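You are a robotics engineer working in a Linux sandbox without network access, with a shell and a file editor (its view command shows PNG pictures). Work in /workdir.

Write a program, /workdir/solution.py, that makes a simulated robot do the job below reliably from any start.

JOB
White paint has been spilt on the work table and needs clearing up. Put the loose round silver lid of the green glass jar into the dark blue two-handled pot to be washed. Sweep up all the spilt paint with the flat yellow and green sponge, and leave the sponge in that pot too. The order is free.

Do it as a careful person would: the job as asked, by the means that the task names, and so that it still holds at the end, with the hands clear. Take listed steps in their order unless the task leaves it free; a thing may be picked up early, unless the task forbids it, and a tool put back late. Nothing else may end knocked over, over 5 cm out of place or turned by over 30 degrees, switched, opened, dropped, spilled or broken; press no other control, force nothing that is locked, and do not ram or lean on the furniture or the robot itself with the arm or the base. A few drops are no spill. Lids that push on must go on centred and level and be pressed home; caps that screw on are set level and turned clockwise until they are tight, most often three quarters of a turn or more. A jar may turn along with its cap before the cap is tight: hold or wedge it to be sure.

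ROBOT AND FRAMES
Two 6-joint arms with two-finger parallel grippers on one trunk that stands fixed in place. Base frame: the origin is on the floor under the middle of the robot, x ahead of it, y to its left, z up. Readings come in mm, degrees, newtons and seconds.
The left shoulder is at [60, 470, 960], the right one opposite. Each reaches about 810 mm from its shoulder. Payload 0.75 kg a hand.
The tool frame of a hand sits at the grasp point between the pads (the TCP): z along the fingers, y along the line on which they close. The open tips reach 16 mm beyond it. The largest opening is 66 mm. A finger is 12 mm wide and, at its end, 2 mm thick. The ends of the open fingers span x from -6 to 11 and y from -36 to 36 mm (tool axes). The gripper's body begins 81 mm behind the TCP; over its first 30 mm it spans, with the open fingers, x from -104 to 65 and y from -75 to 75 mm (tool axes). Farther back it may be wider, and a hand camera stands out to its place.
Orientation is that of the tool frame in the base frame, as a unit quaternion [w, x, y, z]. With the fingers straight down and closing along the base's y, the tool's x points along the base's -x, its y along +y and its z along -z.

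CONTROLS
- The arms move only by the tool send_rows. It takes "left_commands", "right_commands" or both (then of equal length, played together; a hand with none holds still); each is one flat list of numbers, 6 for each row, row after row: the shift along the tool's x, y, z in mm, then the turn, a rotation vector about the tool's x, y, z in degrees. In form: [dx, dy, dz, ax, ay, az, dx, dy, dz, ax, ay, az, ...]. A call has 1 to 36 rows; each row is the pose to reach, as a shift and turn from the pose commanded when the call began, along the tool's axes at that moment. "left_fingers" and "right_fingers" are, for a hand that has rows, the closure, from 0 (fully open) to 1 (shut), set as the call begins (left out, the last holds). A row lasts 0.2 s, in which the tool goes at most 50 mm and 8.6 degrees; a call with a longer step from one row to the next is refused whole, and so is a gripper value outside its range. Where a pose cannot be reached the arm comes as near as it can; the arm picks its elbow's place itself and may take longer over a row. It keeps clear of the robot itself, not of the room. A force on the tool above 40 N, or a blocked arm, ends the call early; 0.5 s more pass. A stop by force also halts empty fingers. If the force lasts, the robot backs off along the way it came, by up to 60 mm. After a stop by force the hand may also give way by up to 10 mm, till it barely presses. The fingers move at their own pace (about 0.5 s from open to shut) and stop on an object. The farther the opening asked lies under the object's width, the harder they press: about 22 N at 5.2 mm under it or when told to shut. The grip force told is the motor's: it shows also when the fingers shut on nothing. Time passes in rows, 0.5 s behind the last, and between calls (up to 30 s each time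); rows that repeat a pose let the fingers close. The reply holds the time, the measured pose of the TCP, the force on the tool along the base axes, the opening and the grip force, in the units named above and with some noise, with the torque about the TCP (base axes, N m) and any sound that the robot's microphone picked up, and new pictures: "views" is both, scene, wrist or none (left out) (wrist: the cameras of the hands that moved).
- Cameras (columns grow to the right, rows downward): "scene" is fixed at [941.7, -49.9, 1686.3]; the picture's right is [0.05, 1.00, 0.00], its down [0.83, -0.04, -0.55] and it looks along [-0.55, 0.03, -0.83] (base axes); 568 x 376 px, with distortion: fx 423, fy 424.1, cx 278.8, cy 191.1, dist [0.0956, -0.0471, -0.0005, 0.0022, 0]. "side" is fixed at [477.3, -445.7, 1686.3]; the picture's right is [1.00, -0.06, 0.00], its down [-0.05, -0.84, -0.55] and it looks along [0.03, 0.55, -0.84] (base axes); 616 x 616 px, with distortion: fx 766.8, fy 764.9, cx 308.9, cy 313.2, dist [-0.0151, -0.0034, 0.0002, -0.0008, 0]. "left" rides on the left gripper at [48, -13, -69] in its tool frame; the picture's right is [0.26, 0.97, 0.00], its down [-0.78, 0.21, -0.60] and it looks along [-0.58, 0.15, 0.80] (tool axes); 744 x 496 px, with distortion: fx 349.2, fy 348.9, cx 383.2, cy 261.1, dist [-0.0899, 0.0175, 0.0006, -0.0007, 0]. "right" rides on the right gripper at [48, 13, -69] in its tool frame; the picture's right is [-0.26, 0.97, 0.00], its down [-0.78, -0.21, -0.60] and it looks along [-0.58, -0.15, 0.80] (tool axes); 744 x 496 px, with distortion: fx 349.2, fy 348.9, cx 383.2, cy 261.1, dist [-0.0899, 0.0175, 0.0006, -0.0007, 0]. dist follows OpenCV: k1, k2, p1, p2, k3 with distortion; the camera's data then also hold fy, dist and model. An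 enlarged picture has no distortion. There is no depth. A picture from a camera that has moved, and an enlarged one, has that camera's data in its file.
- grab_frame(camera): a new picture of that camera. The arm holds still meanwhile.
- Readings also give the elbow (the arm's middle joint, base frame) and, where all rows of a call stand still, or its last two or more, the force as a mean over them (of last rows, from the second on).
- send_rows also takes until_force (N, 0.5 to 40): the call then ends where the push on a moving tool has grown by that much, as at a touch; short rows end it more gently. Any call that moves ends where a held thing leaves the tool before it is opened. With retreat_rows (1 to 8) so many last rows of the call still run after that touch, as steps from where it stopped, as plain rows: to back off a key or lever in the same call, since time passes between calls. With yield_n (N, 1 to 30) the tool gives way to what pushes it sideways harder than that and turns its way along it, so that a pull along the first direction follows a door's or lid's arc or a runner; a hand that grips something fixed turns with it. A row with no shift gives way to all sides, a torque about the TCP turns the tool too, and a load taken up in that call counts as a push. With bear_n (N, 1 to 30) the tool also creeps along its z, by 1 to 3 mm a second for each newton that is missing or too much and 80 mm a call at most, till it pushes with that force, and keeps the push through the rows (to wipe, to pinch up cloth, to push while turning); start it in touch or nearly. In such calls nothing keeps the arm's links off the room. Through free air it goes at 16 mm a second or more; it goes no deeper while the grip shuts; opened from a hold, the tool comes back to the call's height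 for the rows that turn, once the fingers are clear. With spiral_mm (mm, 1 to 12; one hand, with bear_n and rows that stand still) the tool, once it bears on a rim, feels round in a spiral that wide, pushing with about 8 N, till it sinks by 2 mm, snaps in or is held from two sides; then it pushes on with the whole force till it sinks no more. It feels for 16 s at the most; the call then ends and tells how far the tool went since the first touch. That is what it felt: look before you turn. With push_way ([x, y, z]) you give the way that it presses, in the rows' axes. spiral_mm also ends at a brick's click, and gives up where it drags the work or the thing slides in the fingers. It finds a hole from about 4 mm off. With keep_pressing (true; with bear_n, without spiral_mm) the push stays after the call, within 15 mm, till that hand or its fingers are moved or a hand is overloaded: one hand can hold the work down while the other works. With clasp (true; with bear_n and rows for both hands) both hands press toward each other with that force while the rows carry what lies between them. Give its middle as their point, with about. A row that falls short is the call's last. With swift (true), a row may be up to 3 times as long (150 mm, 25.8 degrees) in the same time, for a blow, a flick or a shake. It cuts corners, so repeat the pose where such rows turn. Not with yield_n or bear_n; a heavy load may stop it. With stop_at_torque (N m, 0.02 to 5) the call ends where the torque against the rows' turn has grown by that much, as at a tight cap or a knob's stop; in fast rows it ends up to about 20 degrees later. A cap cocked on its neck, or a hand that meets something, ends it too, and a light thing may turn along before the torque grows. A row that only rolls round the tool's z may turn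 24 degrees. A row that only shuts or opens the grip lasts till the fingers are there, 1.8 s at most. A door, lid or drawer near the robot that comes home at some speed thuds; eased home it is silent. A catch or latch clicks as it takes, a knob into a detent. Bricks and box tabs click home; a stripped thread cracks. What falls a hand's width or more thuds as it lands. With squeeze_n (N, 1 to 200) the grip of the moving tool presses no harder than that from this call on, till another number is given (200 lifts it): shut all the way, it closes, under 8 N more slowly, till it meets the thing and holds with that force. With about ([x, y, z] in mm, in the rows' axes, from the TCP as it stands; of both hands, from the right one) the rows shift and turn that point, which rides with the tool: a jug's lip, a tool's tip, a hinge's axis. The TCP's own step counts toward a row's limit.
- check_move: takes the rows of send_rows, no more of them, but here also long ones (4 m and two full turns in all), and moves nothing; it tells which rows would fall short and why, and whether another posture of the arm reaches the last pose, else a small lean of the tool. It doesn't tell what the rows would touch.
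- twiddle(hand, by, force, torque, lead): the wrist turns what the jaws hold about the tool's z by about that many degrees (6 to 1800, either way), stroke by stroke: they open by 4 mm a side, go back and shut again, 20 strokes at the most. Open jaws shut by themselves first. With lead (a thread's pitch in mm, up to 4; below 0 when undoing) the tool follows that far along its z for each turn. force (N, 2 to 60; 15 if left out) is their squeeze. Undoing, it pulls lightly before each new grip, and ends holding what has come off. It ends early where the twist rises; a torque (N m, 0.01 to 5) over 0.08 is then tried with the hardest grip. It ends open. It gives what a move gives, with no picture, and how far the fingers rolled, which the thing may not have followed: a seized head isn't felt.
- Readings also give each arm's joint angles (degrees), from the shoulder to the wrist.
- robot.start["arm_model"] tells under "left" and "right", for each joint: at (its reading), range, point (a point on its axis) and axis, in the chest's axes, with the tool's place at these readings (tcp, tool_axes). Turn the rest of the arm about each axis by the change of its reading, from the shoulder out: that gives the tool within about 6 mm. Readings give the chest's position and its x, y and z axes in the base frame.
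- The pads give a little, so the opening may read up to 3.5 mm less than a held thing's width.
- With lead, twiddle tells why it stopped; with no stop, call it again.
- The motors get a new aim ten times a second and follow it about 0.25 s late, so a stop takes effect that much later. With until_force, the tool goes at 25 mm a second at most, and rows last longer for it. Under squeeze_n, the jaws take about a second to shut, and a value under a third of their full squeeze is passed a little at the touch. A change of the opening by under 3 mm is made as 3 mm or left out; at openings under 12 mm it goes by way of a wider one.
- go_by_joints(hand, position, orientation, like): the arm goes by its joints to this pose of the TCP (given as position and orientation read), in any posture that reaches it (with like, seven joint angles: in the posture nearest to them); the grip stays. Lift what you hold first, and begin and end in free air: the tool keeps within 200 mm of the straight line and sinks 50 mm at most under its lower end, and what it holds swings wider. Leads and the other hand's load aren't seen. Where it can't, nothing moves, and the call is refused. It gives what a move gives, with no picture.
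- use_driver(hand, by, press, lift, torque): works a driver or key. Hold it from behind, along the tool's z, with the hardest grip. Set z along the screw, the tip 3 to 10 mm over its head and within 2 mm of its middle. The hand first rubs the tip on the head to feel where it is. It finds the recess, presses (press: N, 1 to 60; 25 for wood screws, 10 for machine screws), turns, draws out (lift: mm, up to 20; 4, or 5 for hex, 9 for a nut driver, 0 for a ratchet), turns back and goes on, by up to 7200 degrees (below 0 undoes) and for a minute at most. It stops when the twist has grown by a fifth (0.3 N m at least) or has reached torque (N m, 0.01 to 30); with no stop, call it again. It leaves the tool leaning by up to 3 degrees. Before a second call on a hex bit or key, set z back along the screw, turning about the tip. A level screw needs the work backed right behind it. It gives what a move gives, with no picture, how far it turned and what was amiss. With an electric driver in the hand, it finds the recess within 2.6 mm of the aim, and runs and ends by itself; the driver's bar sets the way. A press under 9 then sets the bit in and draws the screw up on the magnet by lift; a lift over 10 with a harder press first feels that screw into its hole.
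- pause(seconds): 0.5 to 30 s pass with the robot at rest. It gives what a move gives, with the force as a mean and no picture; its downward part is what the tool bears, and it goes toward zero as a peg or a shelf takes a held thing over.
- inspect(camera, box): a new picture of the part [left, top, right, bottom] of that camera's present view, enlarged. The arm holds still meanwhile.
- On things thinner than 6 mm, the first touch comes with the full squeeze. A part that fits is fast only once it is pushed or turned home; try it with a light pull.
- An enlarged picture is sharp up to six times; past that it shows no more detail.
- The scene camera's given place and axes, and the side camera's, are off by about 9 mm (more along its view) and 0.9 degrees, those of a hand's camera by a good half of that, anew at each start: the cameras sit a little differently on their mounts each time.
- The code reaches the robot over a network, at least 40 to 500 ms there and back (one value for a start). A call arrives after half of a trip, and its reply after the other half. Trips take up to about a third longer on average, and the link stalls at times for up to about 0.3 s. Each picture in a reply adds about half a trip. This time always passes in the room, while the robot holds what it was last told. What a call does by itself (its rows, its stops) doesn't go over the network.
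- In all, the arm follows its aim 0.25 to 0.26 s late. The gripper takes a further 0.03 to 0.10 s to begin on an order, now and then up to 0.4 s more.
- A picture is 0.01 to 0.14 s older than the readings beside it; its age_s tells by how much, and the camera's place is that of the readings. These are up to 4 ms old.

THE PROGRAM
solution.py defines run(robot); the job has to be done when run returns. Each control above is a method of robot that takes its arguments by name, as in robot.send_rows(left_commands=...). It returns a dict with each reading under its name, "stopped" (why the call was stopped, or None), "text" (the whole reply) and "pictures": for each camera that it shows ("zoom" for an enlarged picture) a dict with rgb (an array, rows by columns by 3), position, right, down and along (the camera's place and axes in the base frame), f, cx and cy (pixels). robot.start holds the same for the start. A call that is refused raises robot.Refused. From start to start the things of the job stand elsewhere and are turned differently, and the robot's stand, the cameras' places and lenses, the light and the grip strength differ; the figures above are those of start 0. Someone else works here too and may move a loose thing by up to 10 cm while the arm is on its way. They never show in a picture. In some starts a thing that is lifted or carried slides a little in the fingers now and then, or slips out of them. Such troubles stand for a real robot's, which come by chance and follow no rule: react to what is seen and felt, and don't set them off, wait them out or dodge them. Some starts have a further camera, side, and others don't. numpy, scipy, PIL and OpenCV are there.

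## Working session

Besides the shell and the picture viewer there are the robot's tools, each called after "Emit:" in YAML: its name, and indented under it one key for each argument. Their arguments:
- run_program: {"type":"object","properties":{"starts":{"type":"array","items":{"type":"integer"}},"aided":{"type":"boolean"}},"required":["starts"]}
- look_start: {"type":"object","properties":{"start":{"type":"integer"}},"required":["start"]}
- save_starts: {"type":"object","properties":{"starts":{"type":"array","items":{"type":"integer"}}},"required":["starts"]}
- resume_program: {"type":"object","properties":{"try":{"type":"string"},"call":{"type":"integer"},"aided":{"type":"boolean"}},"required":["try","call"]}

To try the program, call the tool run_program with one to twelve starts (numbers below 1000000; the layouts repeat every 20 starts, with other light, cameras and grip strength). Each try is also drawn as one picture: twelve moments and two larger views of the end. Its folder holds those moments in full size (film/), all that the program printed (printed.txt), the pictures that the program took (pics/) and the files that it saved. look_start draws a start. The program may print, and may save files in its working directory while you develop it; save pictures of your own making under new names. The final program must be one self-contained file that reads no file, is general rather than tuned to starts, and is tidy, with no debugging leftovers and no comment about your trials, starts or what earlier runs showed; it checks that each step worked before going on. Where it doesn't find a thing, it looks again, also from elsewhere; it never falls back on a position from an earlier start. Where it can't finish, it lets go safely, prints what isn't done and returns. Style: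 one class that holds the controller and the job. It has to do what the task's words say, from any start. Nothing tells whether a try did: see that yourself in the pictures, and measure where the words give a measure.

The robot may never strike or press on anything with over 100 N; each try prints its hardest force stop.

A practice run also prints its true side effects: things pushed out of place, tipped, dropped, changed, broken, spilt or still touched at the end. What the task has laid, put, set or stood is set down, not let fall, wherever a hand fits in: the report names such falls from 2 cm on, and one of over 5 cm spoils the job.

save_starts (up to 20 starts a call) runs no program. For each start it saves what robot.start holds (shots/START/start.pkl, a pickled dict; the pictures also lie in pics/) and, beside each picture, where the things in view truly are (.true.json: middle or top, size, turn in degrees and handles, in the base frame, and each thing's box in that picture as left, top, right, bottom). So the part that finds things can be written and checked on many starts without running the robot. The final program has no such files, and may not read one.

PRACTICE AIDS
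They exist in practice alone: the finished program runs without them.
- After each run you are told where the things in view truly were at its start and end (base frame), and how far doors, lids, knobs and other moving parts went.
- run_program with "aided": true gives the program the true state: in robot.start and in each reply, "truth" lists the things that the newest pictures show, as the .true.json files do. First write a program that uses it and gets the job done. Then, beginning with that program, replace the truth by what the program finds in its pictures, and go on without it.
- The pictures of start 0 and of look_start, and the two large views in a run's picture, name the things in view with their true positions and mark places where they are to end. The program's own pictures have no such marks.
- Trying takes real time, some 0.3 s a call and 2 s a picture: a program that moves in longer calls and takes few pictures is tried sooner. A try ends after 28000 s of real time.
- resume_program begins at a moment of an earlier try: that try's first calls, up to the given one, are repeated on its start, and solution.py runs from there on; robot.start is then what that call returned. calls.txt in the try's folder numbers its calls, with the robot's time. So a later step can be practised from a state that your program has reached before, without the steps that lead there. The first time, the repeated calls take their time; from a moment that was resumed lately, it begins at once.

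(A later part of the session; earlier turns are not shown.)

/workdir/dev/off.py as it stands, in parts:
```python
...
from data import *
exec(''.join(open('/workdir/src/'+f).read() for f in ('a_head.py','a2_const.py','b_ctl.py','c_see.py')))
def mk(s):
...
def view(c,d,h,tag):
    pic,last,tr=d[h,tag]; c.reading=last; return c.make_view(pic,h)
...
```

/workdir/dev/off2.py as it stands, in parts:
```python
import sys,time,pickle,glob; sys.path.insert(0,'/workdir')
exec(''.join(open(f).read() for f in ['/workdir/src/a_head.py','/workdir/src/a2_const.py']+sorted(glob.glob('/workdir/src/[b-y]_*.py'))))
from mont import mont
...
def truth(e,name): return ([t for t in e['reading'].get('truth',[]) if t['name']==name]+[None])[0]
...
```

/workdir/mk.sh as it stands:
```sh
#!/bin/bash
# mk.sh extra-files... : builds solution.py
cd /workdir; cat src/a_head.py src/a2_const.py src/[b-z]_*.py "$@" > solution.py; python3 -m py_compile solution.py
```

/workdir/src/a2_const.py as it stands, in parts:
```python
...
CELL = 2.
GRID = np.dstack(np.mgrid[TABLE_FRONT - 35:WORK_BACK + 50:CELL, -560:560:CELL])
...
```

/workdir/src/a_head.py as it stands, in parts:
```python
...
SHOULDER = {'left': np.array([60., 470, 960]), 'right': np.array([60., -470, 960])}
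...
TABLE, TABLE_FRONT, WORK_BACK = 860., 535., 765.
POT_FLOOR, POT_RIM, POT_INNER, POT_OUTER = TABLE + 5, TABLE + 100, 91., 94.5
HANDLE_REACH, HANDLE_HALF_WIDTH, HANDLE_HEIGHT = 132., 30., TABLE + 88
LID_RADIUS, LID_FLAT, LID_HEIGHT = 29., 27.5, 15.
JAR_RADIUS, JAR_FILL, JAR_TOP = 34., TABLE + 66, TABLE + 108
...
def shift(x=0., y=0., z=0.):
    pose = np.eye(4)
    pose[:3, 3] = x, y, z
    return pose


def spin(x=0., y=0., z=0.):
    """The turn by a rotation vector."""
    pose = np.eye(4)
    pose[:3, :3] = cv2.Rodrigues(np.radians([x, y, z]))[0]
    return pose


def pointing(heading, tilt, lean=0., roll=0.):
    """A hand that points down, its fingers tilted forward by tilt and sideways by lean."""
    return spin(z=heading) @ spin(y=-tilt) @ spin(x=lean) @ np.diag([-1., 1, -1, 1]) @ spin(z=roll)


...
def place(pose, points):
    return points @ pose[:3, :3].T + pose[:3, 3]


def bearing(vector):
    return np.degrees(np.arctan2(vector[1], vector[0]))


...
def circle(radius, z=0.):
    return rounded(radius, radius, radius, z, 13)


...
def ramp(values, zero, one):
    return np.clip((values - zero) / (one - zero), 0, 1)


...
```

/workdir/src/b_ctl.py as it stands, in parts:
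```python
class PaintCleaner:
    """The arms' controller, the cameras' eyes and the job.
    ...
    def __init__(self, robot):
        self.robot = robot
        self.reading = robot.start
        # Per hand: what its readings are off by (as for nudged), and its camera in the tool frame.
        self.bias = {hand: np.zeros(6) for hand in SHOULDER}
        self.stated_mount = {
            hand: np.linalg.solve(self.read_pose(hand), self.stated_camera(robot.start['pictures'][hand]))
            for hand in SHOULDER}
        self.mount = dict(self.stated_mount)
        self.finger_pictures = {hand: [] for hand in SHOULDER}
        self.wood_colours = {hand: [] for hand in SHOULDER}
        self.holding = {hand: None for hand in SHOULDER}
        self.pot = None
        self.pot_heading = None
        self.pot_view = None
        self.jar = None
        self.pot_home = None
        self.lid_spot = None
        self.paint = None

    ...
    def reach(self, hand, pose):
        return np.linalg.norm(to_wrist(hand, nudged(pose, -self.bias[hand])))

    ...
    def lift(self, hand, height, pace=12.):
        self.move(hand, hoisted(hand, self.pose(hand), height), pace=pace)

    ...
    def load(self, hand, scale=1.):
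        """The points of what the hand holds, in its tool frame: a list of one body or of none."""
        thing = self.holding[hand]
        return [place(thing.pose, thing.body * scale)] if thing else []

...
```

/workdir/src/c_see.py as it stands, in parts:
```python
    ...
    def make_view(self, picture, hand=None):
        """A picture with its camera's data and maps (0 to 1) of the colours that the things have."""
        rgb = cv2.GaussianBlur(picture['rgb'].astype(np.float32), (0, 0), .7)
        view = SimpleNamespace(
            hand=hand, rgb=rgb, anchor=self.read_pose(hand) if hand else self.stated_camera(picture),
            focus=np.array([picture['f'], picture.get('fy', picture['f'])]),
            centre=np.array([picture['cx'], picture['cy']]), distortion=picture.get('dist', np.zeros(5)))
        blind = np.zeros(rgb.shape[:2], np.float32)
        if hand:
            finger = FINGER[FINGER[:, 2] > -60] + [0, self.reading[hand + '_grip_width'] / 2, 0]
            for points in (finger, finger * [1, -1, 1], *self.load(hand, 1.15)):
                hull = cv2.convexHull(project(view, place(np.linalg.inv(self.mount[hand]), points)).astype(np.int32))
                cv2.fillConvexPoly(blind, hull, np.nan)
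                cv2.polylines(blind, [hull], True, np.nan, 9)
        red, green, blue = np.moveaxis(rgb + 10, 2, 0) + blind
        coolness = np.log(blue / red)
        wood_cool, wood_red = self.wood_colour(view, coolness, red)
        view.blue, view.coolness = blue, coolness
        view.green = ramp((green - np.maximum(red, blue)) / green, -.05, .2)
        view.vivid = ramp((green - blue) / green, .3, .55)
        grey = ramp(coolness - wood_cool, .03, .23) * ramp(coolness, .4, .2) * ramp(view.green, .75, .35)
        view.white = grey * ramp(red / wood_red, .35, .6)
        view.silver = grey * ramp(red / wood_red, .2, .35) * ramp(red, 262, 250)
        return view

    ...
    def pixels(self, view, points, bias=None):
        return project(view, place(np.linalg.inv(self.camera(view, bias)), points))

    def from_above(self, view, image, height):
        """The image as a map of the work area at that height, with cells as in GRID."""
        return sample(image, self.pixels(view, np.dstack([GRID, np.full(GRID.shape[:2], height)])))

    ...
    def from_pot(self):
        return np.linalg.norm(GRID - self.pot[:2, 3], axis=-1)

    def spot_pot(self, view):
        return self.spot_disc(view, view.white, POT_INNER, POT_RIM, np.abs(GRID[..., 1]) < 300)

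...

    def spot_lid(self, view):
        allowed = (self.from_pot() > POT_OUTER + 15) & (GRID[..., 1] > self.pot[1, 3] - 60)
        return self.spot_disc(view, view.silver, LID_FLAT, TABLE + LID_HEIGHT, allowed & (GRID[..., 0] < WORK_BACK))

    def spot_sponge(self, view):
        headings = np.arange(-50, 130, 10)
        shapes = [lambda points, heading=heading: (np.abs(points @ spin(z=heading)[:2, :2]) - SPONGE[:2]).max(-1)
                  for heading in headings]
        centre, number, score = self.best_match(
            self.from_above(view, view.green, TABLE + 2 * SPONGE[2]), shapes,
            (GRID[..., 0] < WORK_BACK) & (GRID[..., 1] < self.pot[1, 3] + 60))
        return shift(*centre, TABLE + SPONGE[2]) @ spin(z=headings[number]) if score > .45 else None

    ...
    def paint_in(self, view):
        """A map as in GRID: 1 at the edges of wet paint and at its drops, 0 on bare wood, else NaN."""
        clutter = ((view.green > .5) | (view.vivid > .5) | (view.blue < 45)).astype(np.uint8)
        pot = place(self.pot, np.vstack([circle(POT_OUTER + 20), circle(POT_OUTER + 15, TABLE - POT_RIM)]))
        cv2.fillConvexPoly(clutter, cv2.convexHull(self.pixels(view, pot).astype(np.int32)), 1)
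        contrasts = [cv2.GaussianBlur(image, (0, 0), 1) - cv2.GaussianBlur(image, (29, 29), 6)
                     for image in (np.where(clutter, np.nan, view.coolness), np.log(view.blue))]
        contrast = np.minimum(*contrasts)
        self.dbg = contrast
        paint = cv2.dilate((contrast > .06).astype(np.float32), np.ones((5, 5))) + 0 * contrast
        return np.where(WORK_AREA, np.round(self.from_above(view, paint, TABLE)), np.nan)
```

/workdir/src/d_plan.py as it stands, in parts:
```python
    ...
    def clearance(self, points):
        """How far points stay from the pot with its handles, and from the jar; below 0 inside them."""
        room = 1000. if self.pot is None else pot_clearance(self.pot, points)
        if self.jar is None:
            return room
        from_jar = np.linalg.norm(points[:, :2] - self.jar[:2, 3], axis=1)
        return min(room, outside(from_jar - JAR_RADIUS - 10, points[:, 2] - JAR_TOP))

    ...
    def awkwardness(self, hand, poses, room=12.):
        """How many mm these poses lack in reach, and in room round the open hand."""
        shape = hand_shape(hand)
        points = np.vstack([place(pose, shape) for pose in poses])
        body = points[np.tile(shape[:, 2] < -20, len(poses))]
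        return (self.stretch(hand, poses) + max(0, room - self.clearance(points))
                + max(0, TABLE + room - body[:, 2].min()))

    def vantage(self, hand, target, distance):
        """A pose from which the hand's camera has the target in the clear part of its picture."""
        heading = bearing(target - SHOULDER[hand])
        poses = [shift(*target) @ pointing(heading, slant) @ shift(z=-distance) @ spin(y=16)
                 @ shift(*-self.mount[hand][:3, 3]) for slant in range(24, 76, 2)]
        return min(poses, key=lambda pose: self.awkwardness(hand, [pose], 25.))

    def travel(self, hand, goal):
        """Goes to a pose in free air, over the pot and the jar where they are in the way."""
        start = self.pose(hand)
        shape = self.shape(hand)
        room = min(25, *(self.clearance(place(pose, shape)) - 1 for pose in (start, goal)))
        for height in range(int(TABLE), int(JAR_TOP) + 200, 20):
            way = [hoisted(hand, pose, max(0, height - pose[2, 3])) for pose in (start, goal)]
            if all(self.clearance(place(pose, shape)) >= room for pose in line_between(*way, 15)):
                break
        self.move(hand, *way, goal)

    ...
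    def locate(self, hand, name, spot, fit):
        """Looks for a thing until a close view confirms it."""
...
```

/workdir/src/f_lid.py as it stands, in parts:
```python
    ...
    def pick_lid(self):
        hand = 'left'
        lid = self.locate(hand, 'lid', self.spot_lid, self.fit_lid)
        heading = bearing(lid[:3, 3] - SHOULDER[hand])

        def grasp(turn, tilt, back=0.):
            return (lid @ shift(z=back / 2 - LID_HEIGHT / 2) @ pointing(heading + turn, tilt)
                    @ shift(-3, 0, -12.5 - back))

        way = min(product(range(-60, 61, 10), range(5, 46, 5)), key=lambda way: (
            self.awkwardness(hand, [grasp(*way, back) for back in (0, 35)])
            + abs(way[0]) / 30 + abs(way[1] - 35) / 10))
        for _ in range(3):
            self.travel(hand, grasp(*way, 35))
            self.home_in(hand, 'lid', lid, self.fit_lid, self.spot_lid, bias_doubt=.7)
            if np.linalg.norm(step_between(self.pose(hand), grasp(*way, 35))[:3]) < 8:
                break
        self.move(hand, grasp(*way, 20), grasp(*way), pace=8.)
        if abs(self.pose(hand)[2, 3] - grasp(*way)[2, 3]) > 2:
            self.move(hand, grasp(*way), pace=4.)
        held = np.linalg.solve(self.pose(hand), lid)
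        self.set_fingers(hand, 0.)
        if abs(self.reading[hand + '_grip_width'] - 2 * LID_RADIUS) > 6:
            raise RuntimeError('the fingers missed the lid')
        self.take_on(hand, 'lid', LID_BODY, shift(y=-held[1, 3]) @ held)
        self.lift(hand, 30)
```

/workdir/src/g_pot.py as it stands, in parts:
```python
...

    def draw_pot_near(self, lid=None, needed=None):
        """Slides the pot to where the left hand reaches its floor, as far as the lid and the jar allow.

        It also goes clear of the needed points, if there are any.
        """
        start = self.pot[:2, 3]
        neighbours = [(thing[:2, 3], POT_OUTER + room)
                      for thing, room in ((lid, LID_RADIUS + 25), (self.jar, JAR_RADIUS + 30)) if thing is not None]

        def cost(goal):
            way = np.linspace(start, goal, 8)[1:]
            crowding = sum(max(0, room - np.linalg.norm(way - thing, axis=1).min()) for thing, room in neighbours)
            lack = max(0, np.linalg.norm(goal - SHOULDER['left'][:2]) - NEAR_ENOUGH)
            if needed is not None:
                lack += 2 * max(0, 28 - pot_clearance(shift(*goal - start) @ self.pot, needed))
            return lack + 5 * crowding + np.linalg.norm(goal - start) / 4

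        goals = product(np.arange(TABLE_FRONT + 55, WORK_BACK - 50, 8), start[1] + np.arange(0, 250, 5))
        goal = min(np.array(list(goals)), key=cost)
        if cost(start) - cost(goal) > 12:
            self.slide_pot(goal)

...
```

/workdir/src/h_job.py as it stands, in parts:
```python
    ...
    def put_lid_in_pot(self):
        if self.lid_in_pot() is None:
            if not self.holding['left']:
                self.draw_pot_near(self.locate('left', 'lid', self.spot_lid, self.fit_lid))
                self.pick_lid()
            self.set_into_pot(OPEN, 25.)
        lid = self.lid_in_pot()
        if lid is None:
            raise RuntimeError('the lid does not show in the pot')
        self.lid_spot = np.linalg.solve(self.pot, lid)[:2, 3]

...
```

```bash
cd /workdir && python3 - <<'E'
from dev.ed import *
sub('a_head.py',"LID_RADIUS, LID_FLAT, LID_HEIGHT = 29., 27.5, 15.","LID_RADIUS, LID_FLAT, LID_HEIGHT = 29., 27.7, 15.")
sub('c_see.py',"""        grey = ramp(coolness - wood_cool, .03, .23) * ramp(coolness, .4, .2) * ramp(view.green, .75, .35)
        view.white = grey * ramp(red / wood_red, .35, .6)
        view.silver = grey * ramp(red / wood_red, .2, .35) * ramp(red, 262, 250)
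""","""        plain = ramp(coolness, .4, .2) * ramp(view.green, .75, .35)
        view.white = plain * ramp(coolness - wood_cool, .03, .23) * ramp(red / wood_red, .35, .6)
        view.silver = plain * ramp(coolness - wood_cool, -.03, .2) * ramp(red / wood_red, .2, .35)
""")
cut('c_see.py',"    def spot_lid(self, view):","    def spot_sponge",'''    def uncluttered(self, view, margin):
        """A view's coolness, with NaN at green, yellow and dark things and up to that far round the pot."""
        coolness = np.where((view.green > .5) | (view.vivid > .5) | (view.blue < 45), np.nan, view.coolness)
        pot = place(self.pot, np.vstack([circle(POT_OUTER + margin, z) for z in (0, TABLE - POT_RIM)]))
        return cv2.fillConvexPoly(coolness, cv2.convexHull(self.pixels(view, pot).astype(np.int32)), np.nan)

    def spot_lid(self, view):
        """Roughly where a disc of the lid's size is cooler in colour than the wood all round it, or None."""
        height = TABLE + LID_HEIGHT
        coolness = cv2.GaussianBlur(self.from_above(view, self.uncluttered(view, 5), height), (3, 3), 0)
        inner, outer = (np.array([np.roll(coolness, offset, (0, 1))
                                  for offset in np.round(circle(radius / CELL)[::2, :2]).astype(int)])
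                        for radius in (LID_FLAT - 6, LID_FLAT + 7))
        steps = ramp(np.fmin.reduce(inner) - outer + 0 * inner, .02, .08)
        score = np.nansum(steps, 0) / np.maximum(np.isfinite(steps).sum(0), .7 * len(steps))
        score *= (self.from_pot() > POT_OUTER + 15) & (GRID[..., 1] > -100) & (GRID[..., 0] < WORK_BACK)
        score = cv2.GaussianBlur(score, (0, 0), 1)
        return shift(*GRID.reshape(-1, 2)[np.argmax(score)], height) if score.max() > .65 else None

''')
cut('c_see.py',"        clutter = ((view.green","        contrast = np.minimum(*contrasts)","""        contrasts = [cv2.GaussianBlur(image, (0, 0), 1) - cv2.GaussianBlur(image, (29, 29), 6)
                     for image in (self.uncluttered(view, 18), np.log(view.blue))]
""")
cut('d_plan.py',"    def vantage(","    def travel(",'''    def vantage(self, hand, target, distance):
        """A pose over the things' tops from which the hand's camera has the target in its clear part."""
        heading = bearing(target - SHOULDER[hand])
        shape = self.shape(hand)

        def pose(way):
            slant, extra = way
            return (shift(*target) @ pointing(heading, slant) @ shift(z=-distance - extra) @ spin(y=16)
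                    @ shift(*-self.mount[hand][:3, 3]))

        ways = [way for way in product(range(24, 76, 2), range(0, 300, 20))
                if place(pose(way), shape)[:, 2].min() > JAR_TOP + 5]
        return pose(min(ways, key=lambda way: self.awkwardness(hand, [pose(way)], 25.) + way[1] / 5))

''')
sub('d_plan.py',"""        shape = self.shape(hand)
        room = min(25""","""        shape = self.shape(hand)
        if self.clearance(place(goal, shape)) < 0:
            raise RuntimeError(f'there is no room for the {hand} hand')
        room = min(25""")
E
cat > dev/t_lid3.py <<'E'
from dev.off2 import *
S=pickle.load(open('/tmp/lidset.pkl','rb'))
n=[0,0,0,0]
for e in S:
    c,v=at(e); u=np.array(truth(e,'jar lid')['centre'][:2])
    sil=c.from_above(v,v.silver,TABLE+LID_HEIGHT)
    vis=np.isfinite(sil[np.linalg.norm(GRID-u,axis=-1)<28]).mean()
    P=c.spot_lid(v)
    if P is None:
        n[0]+=1
        if vis>.8: print('miss',e['run'],e['hand'],vis)
    elif np.linalg.norm(P[:2,3]-u)>30: n[1]+=1; print('false',e['run'],e['hand'],'%.2f'%vis,P[:2,3],u)
    else: n[2]+=1
print(n)
for s in range(20):
    S=pickle.load(open('shots/%d/start.pkl'%s,'rb')); c=PaintCleaner(SimpleNamespace(start=S)); v=c.make_view(S['pictures']['scene']); c.pot=c.spot_pot(v)
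    import json; T=json.load(open(glob.glob('shots/%d/pics/*scene.true.json'%s)[0])); T=T if isinstance(T,list) else T.get('things',T)
    u=[t for t in T if t['name']=='jar lid'][0]['centre']; o=[]
    for cam in ('scene','side'):
        if cam in S['pictures']:
            P=c.spot_lid(c.make_view(S['pictures'][cam])); o.append(None if P is None else (P[:2,3]-u[:2]).round())
    print(s,u,o)
c,v=at(load('022_start40')[3]); t=time.time()
for tg,d in (((592,182,875),200),((742,18,875),200),((750,400,875),200),((630,250,860),300),((560,60,960),200)):
    P=c.vantage('left',np.array(tg,float),d); print(tg,P[:3,3],c.reach('left',P),np.linalg.norm((P@c.mount['left'])[:3,3]-tg))
print((time.time()-t)/5)
E
python3 -m dev.t_lid3
```

```text
false ('016_start20', 10) None 1.00 [622. 160.] [590. 180.]
miss ('022_start40', 1) left 0.8423645320197044
miss ('022_start40', 62) left 1.0
[39, 1, 242, 0]
0 [590.0, 180.0, 867.0] [array([ 4., 12.]), None]
1 [590.0, 230.0, 867.0] [array([4., 4.]), array([ -6., -10.])]
2 [590.0, 230.0, 867.0] [array([-20.,   6.]), array([8., 2.])]
3 [590.0, 280.0, 867.0] [array([-8., -6.]), array([ 4., -8.])]
4 [590.0, 230.0, 867.0] [array([-10.,  -8.]), array([4., 2.])]
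5 [590.0, 230.0, 867.0] [array([ 18., -14.]), array([2., 0.])]
6 [590.0, 230.0, 867.0] [None, array([4., 2.])]
7 [590.0, 230.0, 867.0] [array([2., 2.]), array([-14.,  20.])]
8 [590.0, 230.0, 867.0] [array([14.,  0.]), array([ 6., -2.])]
9 [590.0, 230.0, 867.0] [array([10., -2.]), array([-8.,  2.])]
10 [590.0, 180.0, 867.0] [array([38., -2.]), array([0., 4.])]
11 [590.0, 230.0, 867.0] [array([18.,  2.]), array([ 2., 18.])]
12 [590.0, 230.0, 867.0] [array([-6., -6.]), array([-8., 12.])]
13 [590.0, 230.0, 867.0] [array([-12., -14.]), array([-2., -2.])]
14 [590.0, 230.0, 867.0] [array([ 6., 10.]), array([10., -6.])]
15 [590.0, 230.0, 867.0] [array([24., -6.]), array([4., 2.])]
16 [590.0, 230.0, 867.0] [array([-4., -2.]), array([14.,  0.])]
17 [590.0, 230.0, 867.0] [array([-4.,  4.]), None]
18 [590.0, 230.0, 867.0] [array([-2.,  0.]), array([-2., -8.])]
19 [590.0, 230.0, 867.0] [array([ 14., -14.]), array([4., 2.])]
(592, 182, 875) [555.7 216.5 994. ] 564.4803476305161 200.00000000000003
(742, 18, 875) [ 614.2  118.3 1005.5] 570.2583308968996 280.00000000000006
(750, 400, 875) [662.2 422.  993.2] 562.0540672941512 220.00000000000009
(630, 250, 860) [ 543.   297.6 1065.6] 560.9721148087275 300.0
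(560, 60, 960) [ 512.6  115.7 1066.4] 570.5734551483158 199.99999999999997
0.26362028121948244
```

```bash
cd /workdir && python3 - <<'E'
from dev.ed import *
sub('a2_const.py',"        self.lid_spot = None\n","        self.lid = None  # while it lies on the table\n        self.lid_spot = None  # once it lies in the pot, in the pot's frame\n")
sub('g_pot.py',"def draw_pot_near(self, lid=None, needed=None):","def draw_pot_near(self, needed=None):")
sub('g_pot.py',"((lid, LID_RADIUS + 25)","((self.lid, LID_RADIUS + 25)")
sub('h_job.py',"                self.draw_pot_near(self.locate('left', 'lid', self.spot_lid, self.fit_lid))\n","                self.lid = self.locate('left', 'lid', self.spot_lid, self.fit_lid)\n                self.draw_pot_near()\n")
sub('f_lid.py',"        lid = self.locate(hand","        self.lid = lid = self.locate(hand")
sub('f_lid.py',"        self.lift(hand, 30)","        self.lid = None\n        self.lift(hand, 30)")
E
./mk.sh dev/dbg.py
```

```text
Traceback (most recent call last):
  File "<stdin>", line 2, in <module>
  File "/workdir/dev/ed.py", line 2, in sub
    f='/workdir/src/'+f; s=open(f).read(); assert s.count(a)==1,(f,a,s.count(a)); open(f,'w').write(s.replace(a,b))
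                                                  ^^^^^^^^^^^^^
AssertionError: ('/workdir/src/a2_const.py', '        self.lid_spot = None\n', 0)
```

Emit:
run_program:
  starts: [40,41,42,43,44,45,46,47,50,54,57,59]
  aided: true

```text
start 40: the program ran to its end; ended at 699 s after 279 calls; force stops 0; side effects: none; picture: runs/023_start40/film.png
truly, at the start (base frame, mm): jar lid middle [590.0, 180.0, 867.0], turned 90.0 degrees; enamel dye pot middle [611.0, 17.0, 910.0], turned 174.0 degrees; sponge middle [600.0, -140.0, 876.0]
truly, at the end (base frame, mm): jar lid middle [599.0, 298.0, 867.0], turned 99.0 degrees; enamel dye pot middle [608.0, 21.0, 910.0], turned 169.0 degrees; sponge middle [615.0, 21.0, 897.0]; pigment jar middle [714.0, 214.0, 914.0], turned 19.0 degrees; coat button middle [800.0, -335.0, 862.0], turned 142.0 degrees; coat button middle [800.0, -370.0, 862.0], turned 56.0 degrees; badge blank middle [810.0, -220.0, 863.0], turned -90.0 degrees; plywood hang tag middle [800.0, 179.0, 862.0], turned -101.0 degrees; coat button middle [835.0, -335.0, 862.0], turned -48.0 degrees; coat button middle [835.0, -370.0, 862.0], turned 165.0 degrees; plywood hang tag middle [850.0, 209.0, 862.0], turned -79.0 degrees; embossing folder middle [840.0, 420.0, 862.0], turned 90.0 degrees; badge blank middle [840.0, -145.0, 863.0], turned -90.0 degrees; badge blank middle [810.0, -70.0, 863.0], turned -90.0 degrees; plywood hang tag middle [900.0, 239.0, 862.0], turned -75.0 degrees; leather fob middle [800.0, -550.0, 863.0], turned 90.0 degrees
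Trouble: the pot with its handles is not to be seen.
Trouble: the pot with its handles is not to be seen.
Trouble: the pot with its handles is not to be seen.
Trouble: the pot with its handles is not to be seen.
Not done: the lid is not in the pot.

start 41: the program ran to its end; ended at 337 s after 131 calls; force stops 1, the hardest at 40 N; side effects: none; picture: runs/023_start41/film.png
truly, at the start (base frame, mm): jar lid middle [590.0, 230.0, 867.0], turned 90.0 degrees; enamel dye pot middle [655.0, 70.0, 910.0], turned -180.0 degrees; sponge middle [632.0, -85.0, 876.0]
truly, at the end (base frame, mm): jar lid middle [684.0, 33.0, 871.0], turned 74.0 degrees; enamel dye pot middle [650.0, 70.0, 910.0], turned 178.0 degrees; sponge middle [657.0, 64.0, 909.0]; pigment jar middle [757.0, 335.0, 914.0], turned -41.0 degrees; coat button middle [800.0, -285.0, 862.0], turned 142.0 degrees; coat button middle [800.0, -320.0, 862.0], turned 56.0 degrees; plywood hang tag middle [800.0, 229.0, 862.0], turned -101.0 degrees; coat button middle [835.0, -285.0, 862.0], turned -48.0 degrees; coat button middle [835.0, -320.0, 862.0], turned 165.0 degrees; badge blank middle [810.0, -170.0, 863.0], turned -90.0 degrees; plywood hang tag middle [850.0, 259.0, 862.0], turned -79.0 degrees; leather fob middle [800.0, -500.0, 863.0], turned 90.0 degrees; leather fob middle [845.0, -480.0, 863.0], turned 87.0 degrees; plywood hang tag middle [900.0, 289.0, 862.0], turned -75.0 degrees; badge blank middle [840.0, -95.0, 863.0], turned -90.0 degrees; leather fob middle [890.0, -460.0, 863.0], turned 101.0 degrees
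truly, parts that move: badge press ram slides from 0 (shut) to 42 (open) mm: -0 at the start, -0 to -0 on the way, -0 at the end
The job is done.

start 42: the program ran to its end; ended at 347 s after 140 calls; force stops 0; side effects: none; picture: runs/023_start42/film.png
truly, at the start (base frame, mm): jar lid middle [590.0, 230.0, 867.0], turned 90.0 degrees; enamel dye pot middle [643.0, 54.0, 910.0], turned 1.0 degrees; sponge middle [600.0, -90.0, 876.0]
truly, at the end (base frame, mm): jar lid middle [685.0, 42.0, 871.0], turned 75.0 degrees; enamel dye pot middle [637.0, 56.0, 910.0], turned -2.0 degrees; sponge middle [628.0, 28.0, 897.0]; pigment jar middle [687.0, 413.0, 914.0], turned -90.0 degrees; coat button middle [800.0, -285.0, 862.0], turned 142.0 degrees; coat button middle [800.0, -320.0, 862.0], turned 56.0 degrees; plywood hang tag middle [800.0, 229.0, 862.0], turned -101.0 degrees; coat button middle [835.0, -285.0, 862.0], turned -48.0 degrees; coat button middle [835.0, -320.0, 862.0], turned 165.0 degrees; badge blank middle [810.0, -170.0, 863.0], turned -90.0 degrees; plywood hang tag middle [850.0, 259.0, 862.0], turned -79.0 degrees; leather fob middle [800.0, -500.0, 863.0], turned 90.0 degrees; embossing folder middle [840.0, 470.0, 862.0], turned 90.0 degrees; plywood hang tag middle [900.0, 289.0, 862.0], turned -75.0 degrees; leather fob middle [845.0, -480.0, 863.0], turned 87.0 degrees; badge blank middle [840.0, -95.0, 863.0], turned -90.0 degrees
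truly, parts that move: hole punch ram slides from 0 (shut) to 42 (open) mm: -0 at the start, -0 to -0 on the way, -0 at the end; hole punch lever turns from 0 (shut) to 43 (open) degrees: -0 at the start, -0 to -0 on the way, -0 at the end
The job is done.

start 43: the program ran to its end; ended at 316 s after 119 calls; force stops 0; side effects: none; picture: runs/023_start43/film.png
truly, at the start (base frame, mm): jar lid middle [590.0, 280.0, 867.0], turned 90.0 degrees; enamel dye pot middle [655.0, 120.0, 910.0], turned -180.0 degrees; sponge middle [586.0, -32.0, 876.0]
truly, at the end (base frame, mm): jar lid middle [685.0, 97.0, 871.0], turned 69.0 degrees; enamel dye pot middle [648.0, 120.0, 910.0], turned 178.0 degrees; sponge middle [645.0, 118.0, 907.0]; pigment jar middle [691.0, 316.0, 914.0], turned 164.0 degrees; plywood hang tag middle [800.0, 279.0, 862.0], turned -101.0 degrees; coat button middle [800.0, -270.0, 862.0], turned 56.0 degrees; coat button middle [800.0, -235.0, 862.0], turned 142.0 degrees; coat button middle [835.0, -270.0, 862.0], turned 165.0 degrees; coat button middle [835.0, -235.0, 862.0], turned -48.0 degrees; leather fob middle [800.0, -450.0, 863.0], turned 90.0 degrees; plywood hang tag middle [850.0, 309.0, 862.0], turned -79.0 degrees; badge blank middle [810.0, -120.0, 863.0], turned -90.0 degrees; leather fob middle [845.0, -430.0, 863.0], turned 87.0 degrees; plywood hang tag middle [900.0, 339.0, 862.0], turned -75.0 degrees; leather fob middle [890.0, -410.0, 863.0], turned 101.0 degrees; embossing folder middle [840.0, 520.0, 862.0], turned 90.0 degrees
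truly, parts that move: badge press ram slides from 0 (shut) to 42 (open) mm: -0 at the start, -0 to -0 on the way, -0 at the end
The job is done.

start 44: the program ran to its end; ended at 396 s after 157 calls; force stops 0; side effects: none; picture: runs/023_start44/film.png
truly, at the start (base frame, mm): jar lid middle [590.0, 230.0, 867.0], turned 90.0 degrees; enamel dye pot middle [636.0, 70.0, 910.0], turned 2.0 degrees; sponge middle [600.0, -90.0, 876.0]
truly, at the end (base frame, mm): jar lid middle [735.0, 76.0, 871.0], turned 83.0 degrees; enamel dye pot middle [694.0, 103.0, 910.0], turned 0.0 degrees; sponge middle [688.0, 107.0, 905.0]; pigment jar middle [740.0, 355.0, 914.0], turned 76.0 degrees; coat button middle [800.0, -285.0, 862.0], turned 142.0 degrees; coat button middle [800.0, -320.0, 862.0], turned 56.0 degrees; plywood hang tag middle [800.0, 229.0, 862.0], turned -101.0 degrees; coat button middle [835.0, -285.0, 862.0], turned -48.0 degrees; coat button middle [835.0, -320.0, 862.0], turned 165.0 degrees; badge blank middle [810.0, -170.0, 863.0], turned -90.0 degrees; plywood hang tag middle [850.0, 259.0, 862.0], turned -79.0 degrees; leather fob middle [800.0, -500.0, 863.0], turned 90.0 degrees; embossing folder middle [840.0, 470.0, 862.0], turned 90.0 degrees; leather fob middle [845.0, -480.0, 863.0], turned 87.0 degrees; plywood hang tag middle [900.0, 289.0, 862.0], turned -75.0 degrees; badge blank middle [840.0, -95.0, 863.0], turned -90.0 degrees
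Trouble: the pot is not where it was.
The job is done.

start 45: the program ran to its end; ended at 392 s after 138 calls; force stops 0; side effects: none; picture: runs/023_start45/film.png
truly, at the start (base frame, mm): jar lid middle [590.0, 230.0, 867.0], turned 90.0 degrees; enamel dye pot middle [655.0, 70.0, 910.0], turned -180.0 degrees; sponge middle [600.0, -90.0, 876.0]
truly, at the end (base frame, mm): jar lid middle [685.0, 35.0, 871.0], turned 76.0 degrees; enamel dye pot middle [647.0, 67.0, 910.0], turned 173.0 degrees; sponge middle [644.0, 71.0, 905.0]; pigment jar middle [722.0, 470.0, 914.0], turned -10.0 degrees; coat button middle [800.0, -285.0, 862.0], turned 142.0 degrees; coat button middle [800.0, -320.0, 862.0], turned 56.0 degrees; plywood hang tag middle [800.0, 229.0, 862.0], turned -101.0 degrees; coat button middle [835.0, -285.0, 862.0], turned -48.0 degrees; coat button middle [835.0, -320.0, 862.0], turned 165.0 degrees; badge blank middle [810.0, -170.0, 863.0], turned -90.0 degrees; plywood hang tag middle [850.0, 259.0, 862.0], turned -79.0 degrees; leather fob middle [800.0, -500.0, 863.0], turned 90.0 degrees; embossing folder middle [840.0, 470.0, 862.0], turned 90.0 degrees; leather fob middle [845.0, -480.0, 863.0], turned 87.0 degrees; plywood hang tag middle [900.0, 289.0, 862.0], turned -75.0 degrees; badge blank middle [840.0, -95.0, 863.0], turned -90.0 degrees
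The job is done.

start 46: the program ran to its end; ended at 354 s after 135 calls; force stops 0; side effects: none; picture: runs/023_start46/film.png
truly, at the start (base frame, mm): jar lid middle [590.0, 230.0, 867.0], turned 90.0 degrees; enamel dye pot middle [655.0, 70.0, 910.0], turned -180.0 degrees; sponge middle [638.0, -85.0, 876.0]
truly, at the end (base frame, mm): jar lid middle [685.0, 34.0, 871.0], turned 84.0 degrees; enamel dye pot middle [652.0, 75.0, 910.0], turned -179.0 degrees; sponge middle [651.0, 78.0, 905.0]; pigment jar middle [604.0, 450.0, 914.0], turned -80.0 degrees; coat button middle [800.0, -285.0, 862.0], turned 142.0 degrees; coat button middle [800.0, -320.0, 862.0], turned 56.0 degrees; plywood hang tag middle [800.0, 229.0, 862.0], turned -101.0 degrees; coat button middle [835.0, -285.0, 862.0], turned -48.0 degrees; coat button middle [835.0, -320.0, 862.0], turned 165.0 degrees; badge blank middle [810.0, -170.0, 863.0], turned -90.0 degrees; plywood hang tag middle [850.0, 259.0, 862.0], turned -79.0 degrees; leather fob middle [800.0, -500.0, 863.0], turned 90.0 degrees; embossing folder middle [840.0, 470.0, 862.0], turned 90.0 degrees; leather fob middle [845.0, -480.0, 863.0], turned 87.0 degrees; plywood hang tag middle [900.0, 289.0, 862.0], turned -75.0 degrees; badge blank middle [840.0, -95.0, 863.0], turned -90.0 degrees
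truly, parts that move: badge press ram slides from 0 (shut) to 42 (open) mm: -0 at the start, -0 to -0 on the way, -0 at the end
The job is done.

start 47: the program ran to its end; ended at 360 s after 137 calls; force stops 0; side effects: none; picture: runs/023_start47/film.png
truly, at the start (base frame, mm): jar lid middle [590.0, 230.0, 867.0], turned 90.0 degrees; enamel dye pot middle [682.0, 67.0, 910.0], turned -178.0 degrees; sponge middle [600.0, -90.0, 876.0]
truly, at the end (base frame, mm): jar lid middle [710.0, 28.0, 871.0], turned 82.0 degrees; enamel dye pot middle [677.0, 62.0, 910.0], turned 177.0 degrees; sponge middle [680.0, 63.0, 907.0]; pigment jar middle [693.0, 395.0, 914.0], turned 125.0 degrees; coat button middle [800.0, -285.0, 862.0], turned 142.0 degrees; coat button middle [800.0, -320.0, 862.0], turned 56.0 degrees; plywood hang tag middle [800.0, 229.0, 862.0], turned -101.0 degrees; coat button middle [835.0, -285.0, 862.0], turned -48.0 degrees; coat button middle [835.0, -320.0, 862.0], turned 165.0 degrees; badge blank middle [810.0, -170.0, 863.0], turned -90.0 degrees; plywood hang tag middle [850.0, 259.0, 862.0], turned -79.0 degrees; leather fob middle [800.0, -500.0, 863.0], turned 90.0 degrees; leather fob middle [845.0, -480.0, 863.0], turned 87.0 degrees; plywood hang tag middle [900.0, 289.0, 862.0], turned -75.0 degrees; badge blank middle [840.0, -95.0, 863.0], turned -90.0 degrees; leather fob middle [890.0, -460.0, 863.0], turned 101.0 degrees
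The job is done.

start 50: the program ran to its end; ended at 348 s after 134 calls; force stops 0; side effects: none; picture: runs/023_start50/film.png
truly, at the start (base frame, mm): jar lid middle [590.0, 180.0, 867.0], turned 90.0 degrees; enamel dye pot middle [634.0, 4.0, 910.0], turned 0.0 degrees; sponge middle [641.0, -144.0, 876.0]
truly, at the end (base frame, mm): jar lid middle [675.0, -23.0, 871.0], turned 84.0 degrees; enamel dye pot middle [632.0, 9.0, 910.0], turned -4.0 degrees; sponge middle [630.0, 14.0, 905.0]; pigment jar middle [698.0, 431.0, 914.0], turned 109.0 degrees; coat button middle [800.0, -335.0, 862.0], turned 142.0 degrees; coat button middle [800.0, -370.0, 862.0], turned 56.0 degrees; badge blank middle [810.0, -220.0, 863.0], turned -90.0 degrees; plywood hang tag middle [800.0, 179.0, 862.0], turned -101.0 degrees; coat button middle [835.0, -335.0, 862.0], turned -48.0 degrees; coat button middle [835.0, -370.0, 862.0], turned 165.0 degrees; plywood hang tag middle [850.0, 209.0, 862.0], turned -79.0 degrees; embossing folder middle [840.0, 420.0, 862.0], turned 90.0 degrees; badge blank middle [840.0, -145.0, 863.0], turned -90.0 degrees; badge blank middle [810.0, -70.0, 863.0], turned -90.0 degrees; plywood hang tag middle [900.0, 239.0, 862.0], turned -75.0 degrees; leather fob middle [800.0, -550.0, 863.0], turned 90.0 degrees
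truly, parts that move: hole punch lever turns from 0 (shut) to 43 (open) degrees: -0 at the start, -0 to -0 on the way, -0 at the end; badge press ram slides from 0 (shut) to 42 (open) mm: -0 at the start, -0 to -0 on the way, -0 at the end
The job is done.

start 54: the program ran to its end; ended at 344 s after 131 calls; force stops 0; side effects: none; picture: runs/023_start54/film.png
truly, at the start (base frame, mm): jar lid middle [590.0, 230.0, 867.0], turned 90.0 degrees; enamel dye pot middle [655.0, 70.0, 910.0], turned -180.0 degrees; sponge middle [573.0, -84.0, 876.0]
truly, at the end (base frame, mm): jar lid middle [694.0, 49.0, 871.0], turned 71.0 degrees; enamel dye pot middle [650.0, 74.0, 910.0], turned 179.0 degrees; sponge middle [652.0, 82.0, 906.0]; pigment jar middle [668.0, 469.0, 914.0], turned -108.0 degrees; coat button middle [800.0, -285.0, 862.0], turned 142.0 degrees; coat button middle [800.0, -320.0, 862.0], turned 56.0 degrees; plywood hang tag middle [800.0, 229.0, 862.0], turned -101.0 degrees; coat button middle [835.0, -285.0, 862.0], turned -48.0 degrees; coat button middle [835.0, -320.0, 862.0], turned 165.0 degrees; badge blank middle [810.0, -170.0, 863.0], turned -90.0 degrees; plywood hang tag middle [850.0, 259.0, 862.0], turned -79.0 degrees; leather fob middle [800.0, -500.0, 863.0], turned 90.0 degrees; embossing folder middle [840.0, 470.0, 862.0], turned 90.0 degrees; leather fob middle [845.0, -480.0, 863.0], turned 87.0 degrees; plywood hang tag middle [900.0, 289.0, 862.0], turned -75.0 degrees; badge blank middle [840.0, -95.0, 863.0], turned -90.0 degrees
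The job is done.

start 57: the program ran to its end; ended at 364 s after 135 calls; force stops 0; side effects: none; picture: runs/023_start57/film.png
truly, at the start (base frame, mm): jar lid middle [590.0, 230.0, 867.0], turned 90.0 degrees; enamel dye pot middle [655.0, 70.0, 910.0], turned -180.0 degrees; sponge middle [600.0, -90.0, 876.0]
truly, at the end (base frame, mm): jar lid middle [697.0, 84.0, 871.0], turned 138.0 degrees; enamel dye pot middle [646.0, 70.0, 910.0], turned 176.0 degrees; sponge middle [662.0, 51.0, 896.0]; pigment jar middle [616.0, 357.0, 914.0], turned -148.0 degrees; coat button middle [800.0, -285.0, 862.0], turned 142.0 degrees; coat button middle [800.0, -320.0, 862.0], turned 56.0 degrees; plywood hang tag middle [800.0, 229.0, 862.0], turned -101.0 degrees; coat button middle [835.0, -285.0, 862.0], turned -48.0 degrees; coat button middle [835.0, -320.0, 862.0], turned 165.0 degrees; badge blank middle [810.0, -170.0, 863.0], turned -90.0 degrees; plywood hang tag middle [850.0, 259.0, 862.0], turned -79.0 degrees; leather fob middle [800.0, -500.0, 863.0], turned 90.0 degrees; embossing folder middle [840.0, 470.0, 862.0], turned 90.0 degrees; leather fob middle [845.0, -480.0, 863.0], turned 87.0 degrees; plywood hang tag middle [900.0, 289.0, 862.0], turned -75.0 degrees; badge blank middle [840.0, -95.0, 863.0], turned -90.0 degrees
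truly, parts that move: hole punch lever turns from 0 (shut) to 43 (open) degrees: -0 at the start, -0 to -0 on the way, -0 at the end
The job is done.

start 59: the program ran to its end; ended at 396 s after 138 calls; force stops 0; side effects: none; picture: runs/023_start59/film.png
truly, at the start (base frame, mm): jar lid middle [590.0, 230.0, 867.0], turned 90.0 degrees; enamel dye pot middle [668.0, 73.0, 910.0], turned -7.0 degrees; sponge middle [600.0, -90.0, 876.0]
truly, at the end (base frame, mm): jar lid middle [712.0, 73.0, 871.0], turned 79.0 degrees; enamel dye pot middle [663.0, 72.0, 910.0], turned -12.0 degrees; sponge middle [659.0, 53.0, 896.0]; pigment jar middle [591.0, 416.0, 914.0], turned -44.0 degrees; coat button middle [800.0, -285.0, 862.0], turned 142.0 degrees; coat button middle [800.0, -320.0, 862.0], turned 56.0 degrees; plywood hang tag middle [800.0, 229.0, 862.0], turned -101.0 degrees; coat button middle [835.0, -285.0, 862.0], turned -48.0 degrees; coat button middle [835.0, -320.0, 862.0], turned 165.0 degrees; badge blank middle [810.0, -170.0, 863.0], turned -90.0 degrees; plywood hang tag middle [850.0, 259.0, 862.0], turned -79.0 degrees; leather fob middle [800.0, -500.0, 863.0], turned 90.0 degrees; embossing folder middle [840.0, 470.0, 862.0], turned 90.0 degrees; leather fob middle [845.0, -480.0, 863.0], turned 87.0 degrees; plywood hang tag middle [900.0, 289.0, 862.0], turned -75.0 degrees; badge blank middle [840.0, -95.0, 863.0], turned -90.0 degrees
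truly, parts that move: hole punch ram slides from 0 (shut) to 42 (open) mm: -0 at the start, -0 to -0 on the way, -0 at the end; hole punch lever turns from 0 (shut) to 43 (open) degrees: -0 at the start, -0 to -0 on the way, -0 at the end
The job is done.
```

```bash
cd /workdir && grep -n "lid_spot = None" src/*.py; head -120 runs/023_start40/dbg.txt | cut -c1-150
```

```text
src/b_ctl.py:24:        self.lid_spot = None
      match [610.  18.] 0 0.89
    5 l to [ 478.   70. 1068.  -45.   26.    0.] e [ 1.4  1.  -3.1] 0.6 Fz -9.2 w 66.1 0.1
      match [600.  26.] 0 0.83
      fit v01 [610.6  27.1 960.    0.    0.    0. ] d [10.6  1.1  0. ] bias [-1.8  1.5 -2.8] q 0.96
      match [678.  48.] 0 0.07
   11 l to [ 543.  298. 1066.  -21.   14.    0.] e [ 2.  -2.9 -2. ] 1.0 Fz -10.2 w 66.1 0.1
      match [724. 218.] 0 0.63
   17 l to [560. 216. 994. -28.  14.   0.] e [-0.9  1.7 -4.6] 0.5 Fz -3.1 w 66.1 0.1
      fit v03 [591.5 183.4 875.    0.    0.    0. ] d [-0.5 -0.6  0. ] bias [-0.9  1.3 -2.3] q 1.00
way left (20, -5, 90) [590.   32.1]
   21 l send 34 w 34.0 0.0
   26 l to [462.  43. 995. -98.   5.  20.] e [-2.  -0.5 -0.6] 0.6 Fz -6.3 w 34.0 0.1
      fit v04 [609.1  28.4 960.    0.    0.   -6. ] d [-1.5  1.3  0. ] bias [-0.6  1.5 -2.6] q 0.88
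   31 l to [477.  38. 953. -98.   5.  20.] e [ 1.2  2.5 -1.3] 0.6 Fz 3.1 w 34.0 0.0
   33 l send 0 w 9.5 24.6
   35 l to [460.  47. 952. -98.   5.  20.] e [ 1.5  1.8 -0.2] 0.4 Fz 3.8 w 9.5 25.7
   37 l send 34 w 34.6 0.1
   40 l to [445.  53. 998. -98.   5.  20.] e [-0.4 -1.5  1.3] 0.2 Fz -5.4 w 34.6 0.0
   42 l send 66 w 65.5 0.1
   46 l to [ 454.   87. 1071.  -46.   22.    0.] e [-1.7  0.9  5.6] 0.3 Fz -8.4 w 65.5 0.1
      match [590.  28.] 0 0.79
      fit v05 [588.   29.7 960.    0.    0.    0. ] d [-2.   1.7  0. ] bias [-2.1  1.3 -2.5] q 0.94
   52 l to [ 543.  298. 1066.  -21.   14.    0.] e [-4.8  1.7 -3.5] 0.9 Fz -9.7 w 65.5 0.0
      match [722. 220.] 0 0.63
   57 l to [560. 216. 994. -28.  14.   0.] e [ 3.2 -2.3 -2.8] 0.4 Fz -5.3 w 65.5 0.0
      fit v07 [591.3 183.2 875.    0.    0.    0. ] d [-0.7 -0.8  0. ] bias [-1.2  1.2 -2.5] q 1.00
   62 l to [569. 195. 926. -28.  35.   0.] e [-0.3  3.8  3.1] 0.2 Fz -0.9 w 65.5 0.0
      fit v08 [592.  186.1 875.    0.    0.    0. ] d [0.  0.1 0. ] bias [ 1.2  1.9 -2.1] q 1.00
   66 l to [587. 185. 879. -28.  35.   0.] e [-0.1 -1.5 -1.1] 0.4 Fz 3.7 w 65.5 0.0
   68 l send 0 w 56.5 24.9
   71 l to [591. 181. 908. -28.  38.   0.] e [ 1.   0.1 -0.1] 0.2 Fz -8.7 w 56.5 25.2
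   75 l to [ 575.  300. 1053.  -20.   35.    0.] e [-0.5  1.9  2. ] 0.9 Fz -9.1 w 56.5 24.1
   80 r to [ 453.  -30. 1063.   49.   30.    0.] e [-2.   0.2 -4.3] 0.6 Fz -5.9 w 66.1 0.2
      match [654. 170.] 0 0.12
   84 r to [ 427.  -64. 1111.   49.   28.   -0.] e [1.7 0.8 2.4] 1.0 Fz 1.3 w 66.1 0.0
      match [628. 274.] 0 0.12
      match [590.  20.] 0 0.90
   90 r to [ 460.  -36. 1061.   49.   28.    0.] e [ 3.9 -0.   2.4] 0.2 Fz -9.0 w 66.1 0.1
      match [608. 240.] 0 0.13
   95 r to [ 432.  -69. 1115.   49.   26.   -0.] e [-0.3 -1.6  2.1] 0.6 Fz 8.5 w 66.1 0.0
      match [634. 274.] 0 0.12
      match [594.  36.] 0 0.81
  100 r to [ 463.  -23. 1059.   49.   30.    0.] e [-1.  -0.6 -4.6] 0.9 Fz -3.2 w 66.1 0.1
      match [600. 236.] 0 0.10
  105 r to [ 433.  -58. 1111.   49.   28.    0.] e [-0.3  0.9 -2.5] 0.3 Fz 3.7 w 66.1 0.0
      match [632. 274.] 0 0.18
  109 r to [ 438.  -40. 1125.   50.   36.    0.] e [-0.2  0.4  1.7] 0.4 Fz 3.0 w 66.1 0.0
      match [514. -62.] 0 0.12
  114 r to [ 446. -188. 1161.   38.   22.    0.] e [-0.6 -0.   0.8] 0.7 Fz -3.9 w 66.1 0.1
      match [500. -84.] 0 0.16
TROUBLE the pot with its handles is not to be seen
  118 r send 66 w 66.1 0.0
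  119 r send 66 w 66.1 0.0
  124 r to [ 463.  -23. 1059.   49.   30.    0.] e [ 1.  -2.6 -3.2] 0.6 Fz 1.3 w 66.1 0.1
      match [602. 238.] 0 0.09
  128 r to [ 433.  -58. 1111.   49.   28.    0.] e [-1.7  1.7 -0.1] 0.2 Fz 3.6 w 66.1 0.0
      match [628. 272.] 0 0.15
      match [590.  20.] 0 0.90
  133 r to [ 460.  -36. 1061.   49.   28.    0.] e [-0.6 -1.2 -1.2] 0.4 Fz -5.7 w 66.1 0.0
      match [608. 242.] 0 0.14
  138 r to [ 432.  -69. 1115.   49.   26.   -0.] e [-0.1 -0.6  5. ] 1.3 Fz 6.2 w 66.1 0.0
      match [636. 276.] 0 0.17
      match [594.  36.] 0 0.81
  143 r to [ 463.  -23. 1059.   49.   30.    0.] e [ 1.1  2.8 -1.8] 0.5 Fz -6.5 w 66.1 0.1
      match [604. 240.] 0 0.15
  148 r to [ 433.  -58. 1111.   49.   28.    0.] e [ 0.6 -1.1  1. ] 0.5 Fz 8.9 w 66.1 0.2
      match [500. -50.] 0 0.10
  152 r to [ 438.  -40. 1125.   50.   36.    0.] e [-1.3 -1.1 -1.7] 0.8 Fz 10.2 w 66.1 0.1
      match [512. -64.] 0 0.18
  157 r to [ 446. -188. 1161.   38.   22.    0.] e [-0.6 -0.5  1.7] 0.8 Fz -7.9 w 66.1 0.1
      match [500. -84.] 0 0.15
      match [662.  16.] 0 0.01
  163 r to [ 463.  -23. 1059.   49.   30.    0.] e [-0.1  1.8 -2.6] 0.5 Fz -7.1 w 66.1 0.0
      match [602. 240.] 0 0.13
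  168 r to [ 433.  -58. 1111.   49.   28.    0.] e [-2.2  0.1  1.8] 0.7 Fz 6.2 w 66.1 0.1
      match [628. 274.] 0 0.11
      match [590.  20.] 0 0.89
  173 r to [ 460.  -36. 1061.   49.   28.    0.] e [ 2.9 -2.4 -2.6] 0.3 Fz -7.8 w 66.1 0.2
      match [606. 236.] 0 0.12
  177 r to [ 432.  -69. 1115.   49.   26.   -0.] e [-1.3  0.3  2.8] 0.5 Fz -4.3 w 66.1 0.0
      match [634. 276.] 0 0.13
      match [594.  36.] 0 0.81
  183 r to [ 463.  -23. 1059.   49.   30.    0.] e [-1.5 -0.6  2.8] 0.4 Fz -6.6 w 66.1 0.0
      match [606. 242.] 0 0.09
  187 r to [ 433.  -58. 1111.   49.   28.    0.] e [ 0.8  1.1 -3.7] 0.3 Fz 6.9 w 66.1 0.0
      match [630. 272.] 0 0.11
  192 r to [ 438.  -40. 1125.   50.   36.    0.] e [-0.9 -2.8  3.1] 0.4 Fz 10.6 w 66.1 0.1
      match [638. 278.] 0 0.13
  197 r to [ 446. -188. 1161.   38.   22.    0.] e [0.8 0.6 0.3] 0.6 Fz -2.5 w 66.1 0.0
      match [500. -84.] 0 0.13
TROUBLE the pot with its handles is not to be seen
  200 r send 66 w 66.1 0.1
  202 r send 66 w 66.1 0.1
  206 r to [ 463.  -23. 1059.   49.   30.    0.] e [ 1.   0.8 -1.6] 0.7 Fz -6.2 w 66.1 0.0
      match [602. 240.] 0 0.09
  210 r to [ 433.  -58. 1111.   49.   28.    0.] e [-0.6 -0.9  0.4] 0.2 Fz 5.8 w 66.1 0.0
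      match [630. 274.] 0 0.17
      match [590.  20.] 0 0.89
  216 r to [ 460.  -36. 1061.   49.   28.    0.] e [ 0.5 -2.1  2.1] 0.1 Fz -6.9 w 66.1 0.1
      match [608. 240.] 0 0.12
  220 r to [ 432.  -69. 1115.   49.   26.   -0.] e [ 2.3 -1.3 -2.2] 0.7 Fz -7.1 w 66.1 0.1
      match [630. 270.] 0 0.11
      match [594.  36.] 0 0.81
  226 r to [ 463.  -23. 1059.   49.   30.    0.] e [-0.  -1.1  4.5] 0.3 Fz -3.4 w 66.1 0.0
      match [608. 244.] 0 0.15
  230 r to [ 433.  -58. 1111.   49.   28.    0.] e [-1.3  3.7 -5.4] 0.3 Fz 6.6 w 66.1 0.1
      match [626. 272.] 0 0.15
  234 r to [ 438.  -40. 1125.   50.   36.    0.] e [-0.1 -2.9 -1.1] 0.9 Fz 4.7 w 66.1 0.1
      match [636. 278.] 0 0.18
  239 r to [ 446. -188. 1161.   38.   22.    0.] e [1.  1.7 3.4] 1.0 Fz -7.2 w 66.1 0.0
      match [500. -76.] 0 0.12
      match [662.  16.] 0 0.01
  245 r to [ 463.  -23. 1059.   49.   30.    0.] e [-2.4 -1.3 -4.7] 0.6 Fz -6.4 w 66.1 0.0
      match [600. 236.] 0 0.13
  250 r to [ 433.  -58. 1111.   49.   28.    0.] e [ 4.7 -0.2  1.8] 0.7 Fz -0.5 w 66.1 0.1
      match [634. 278.] 0 0.11
      match [590.  20.] 0 0.90
  255 r to [ 460.  -36. 1061.   49.   28.    0.] e [-1.8 -2.1  5.3] 0.4 Fz -0.5 w 66.1 0.1
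      match [608. 242.] 0 0.09
  259 r to [ 432.  -69. 1115.   49.   26.   -0.] e [-0.1  1.1  2.1] 0.5 Fz 3.4 w 66.1 0.0
```

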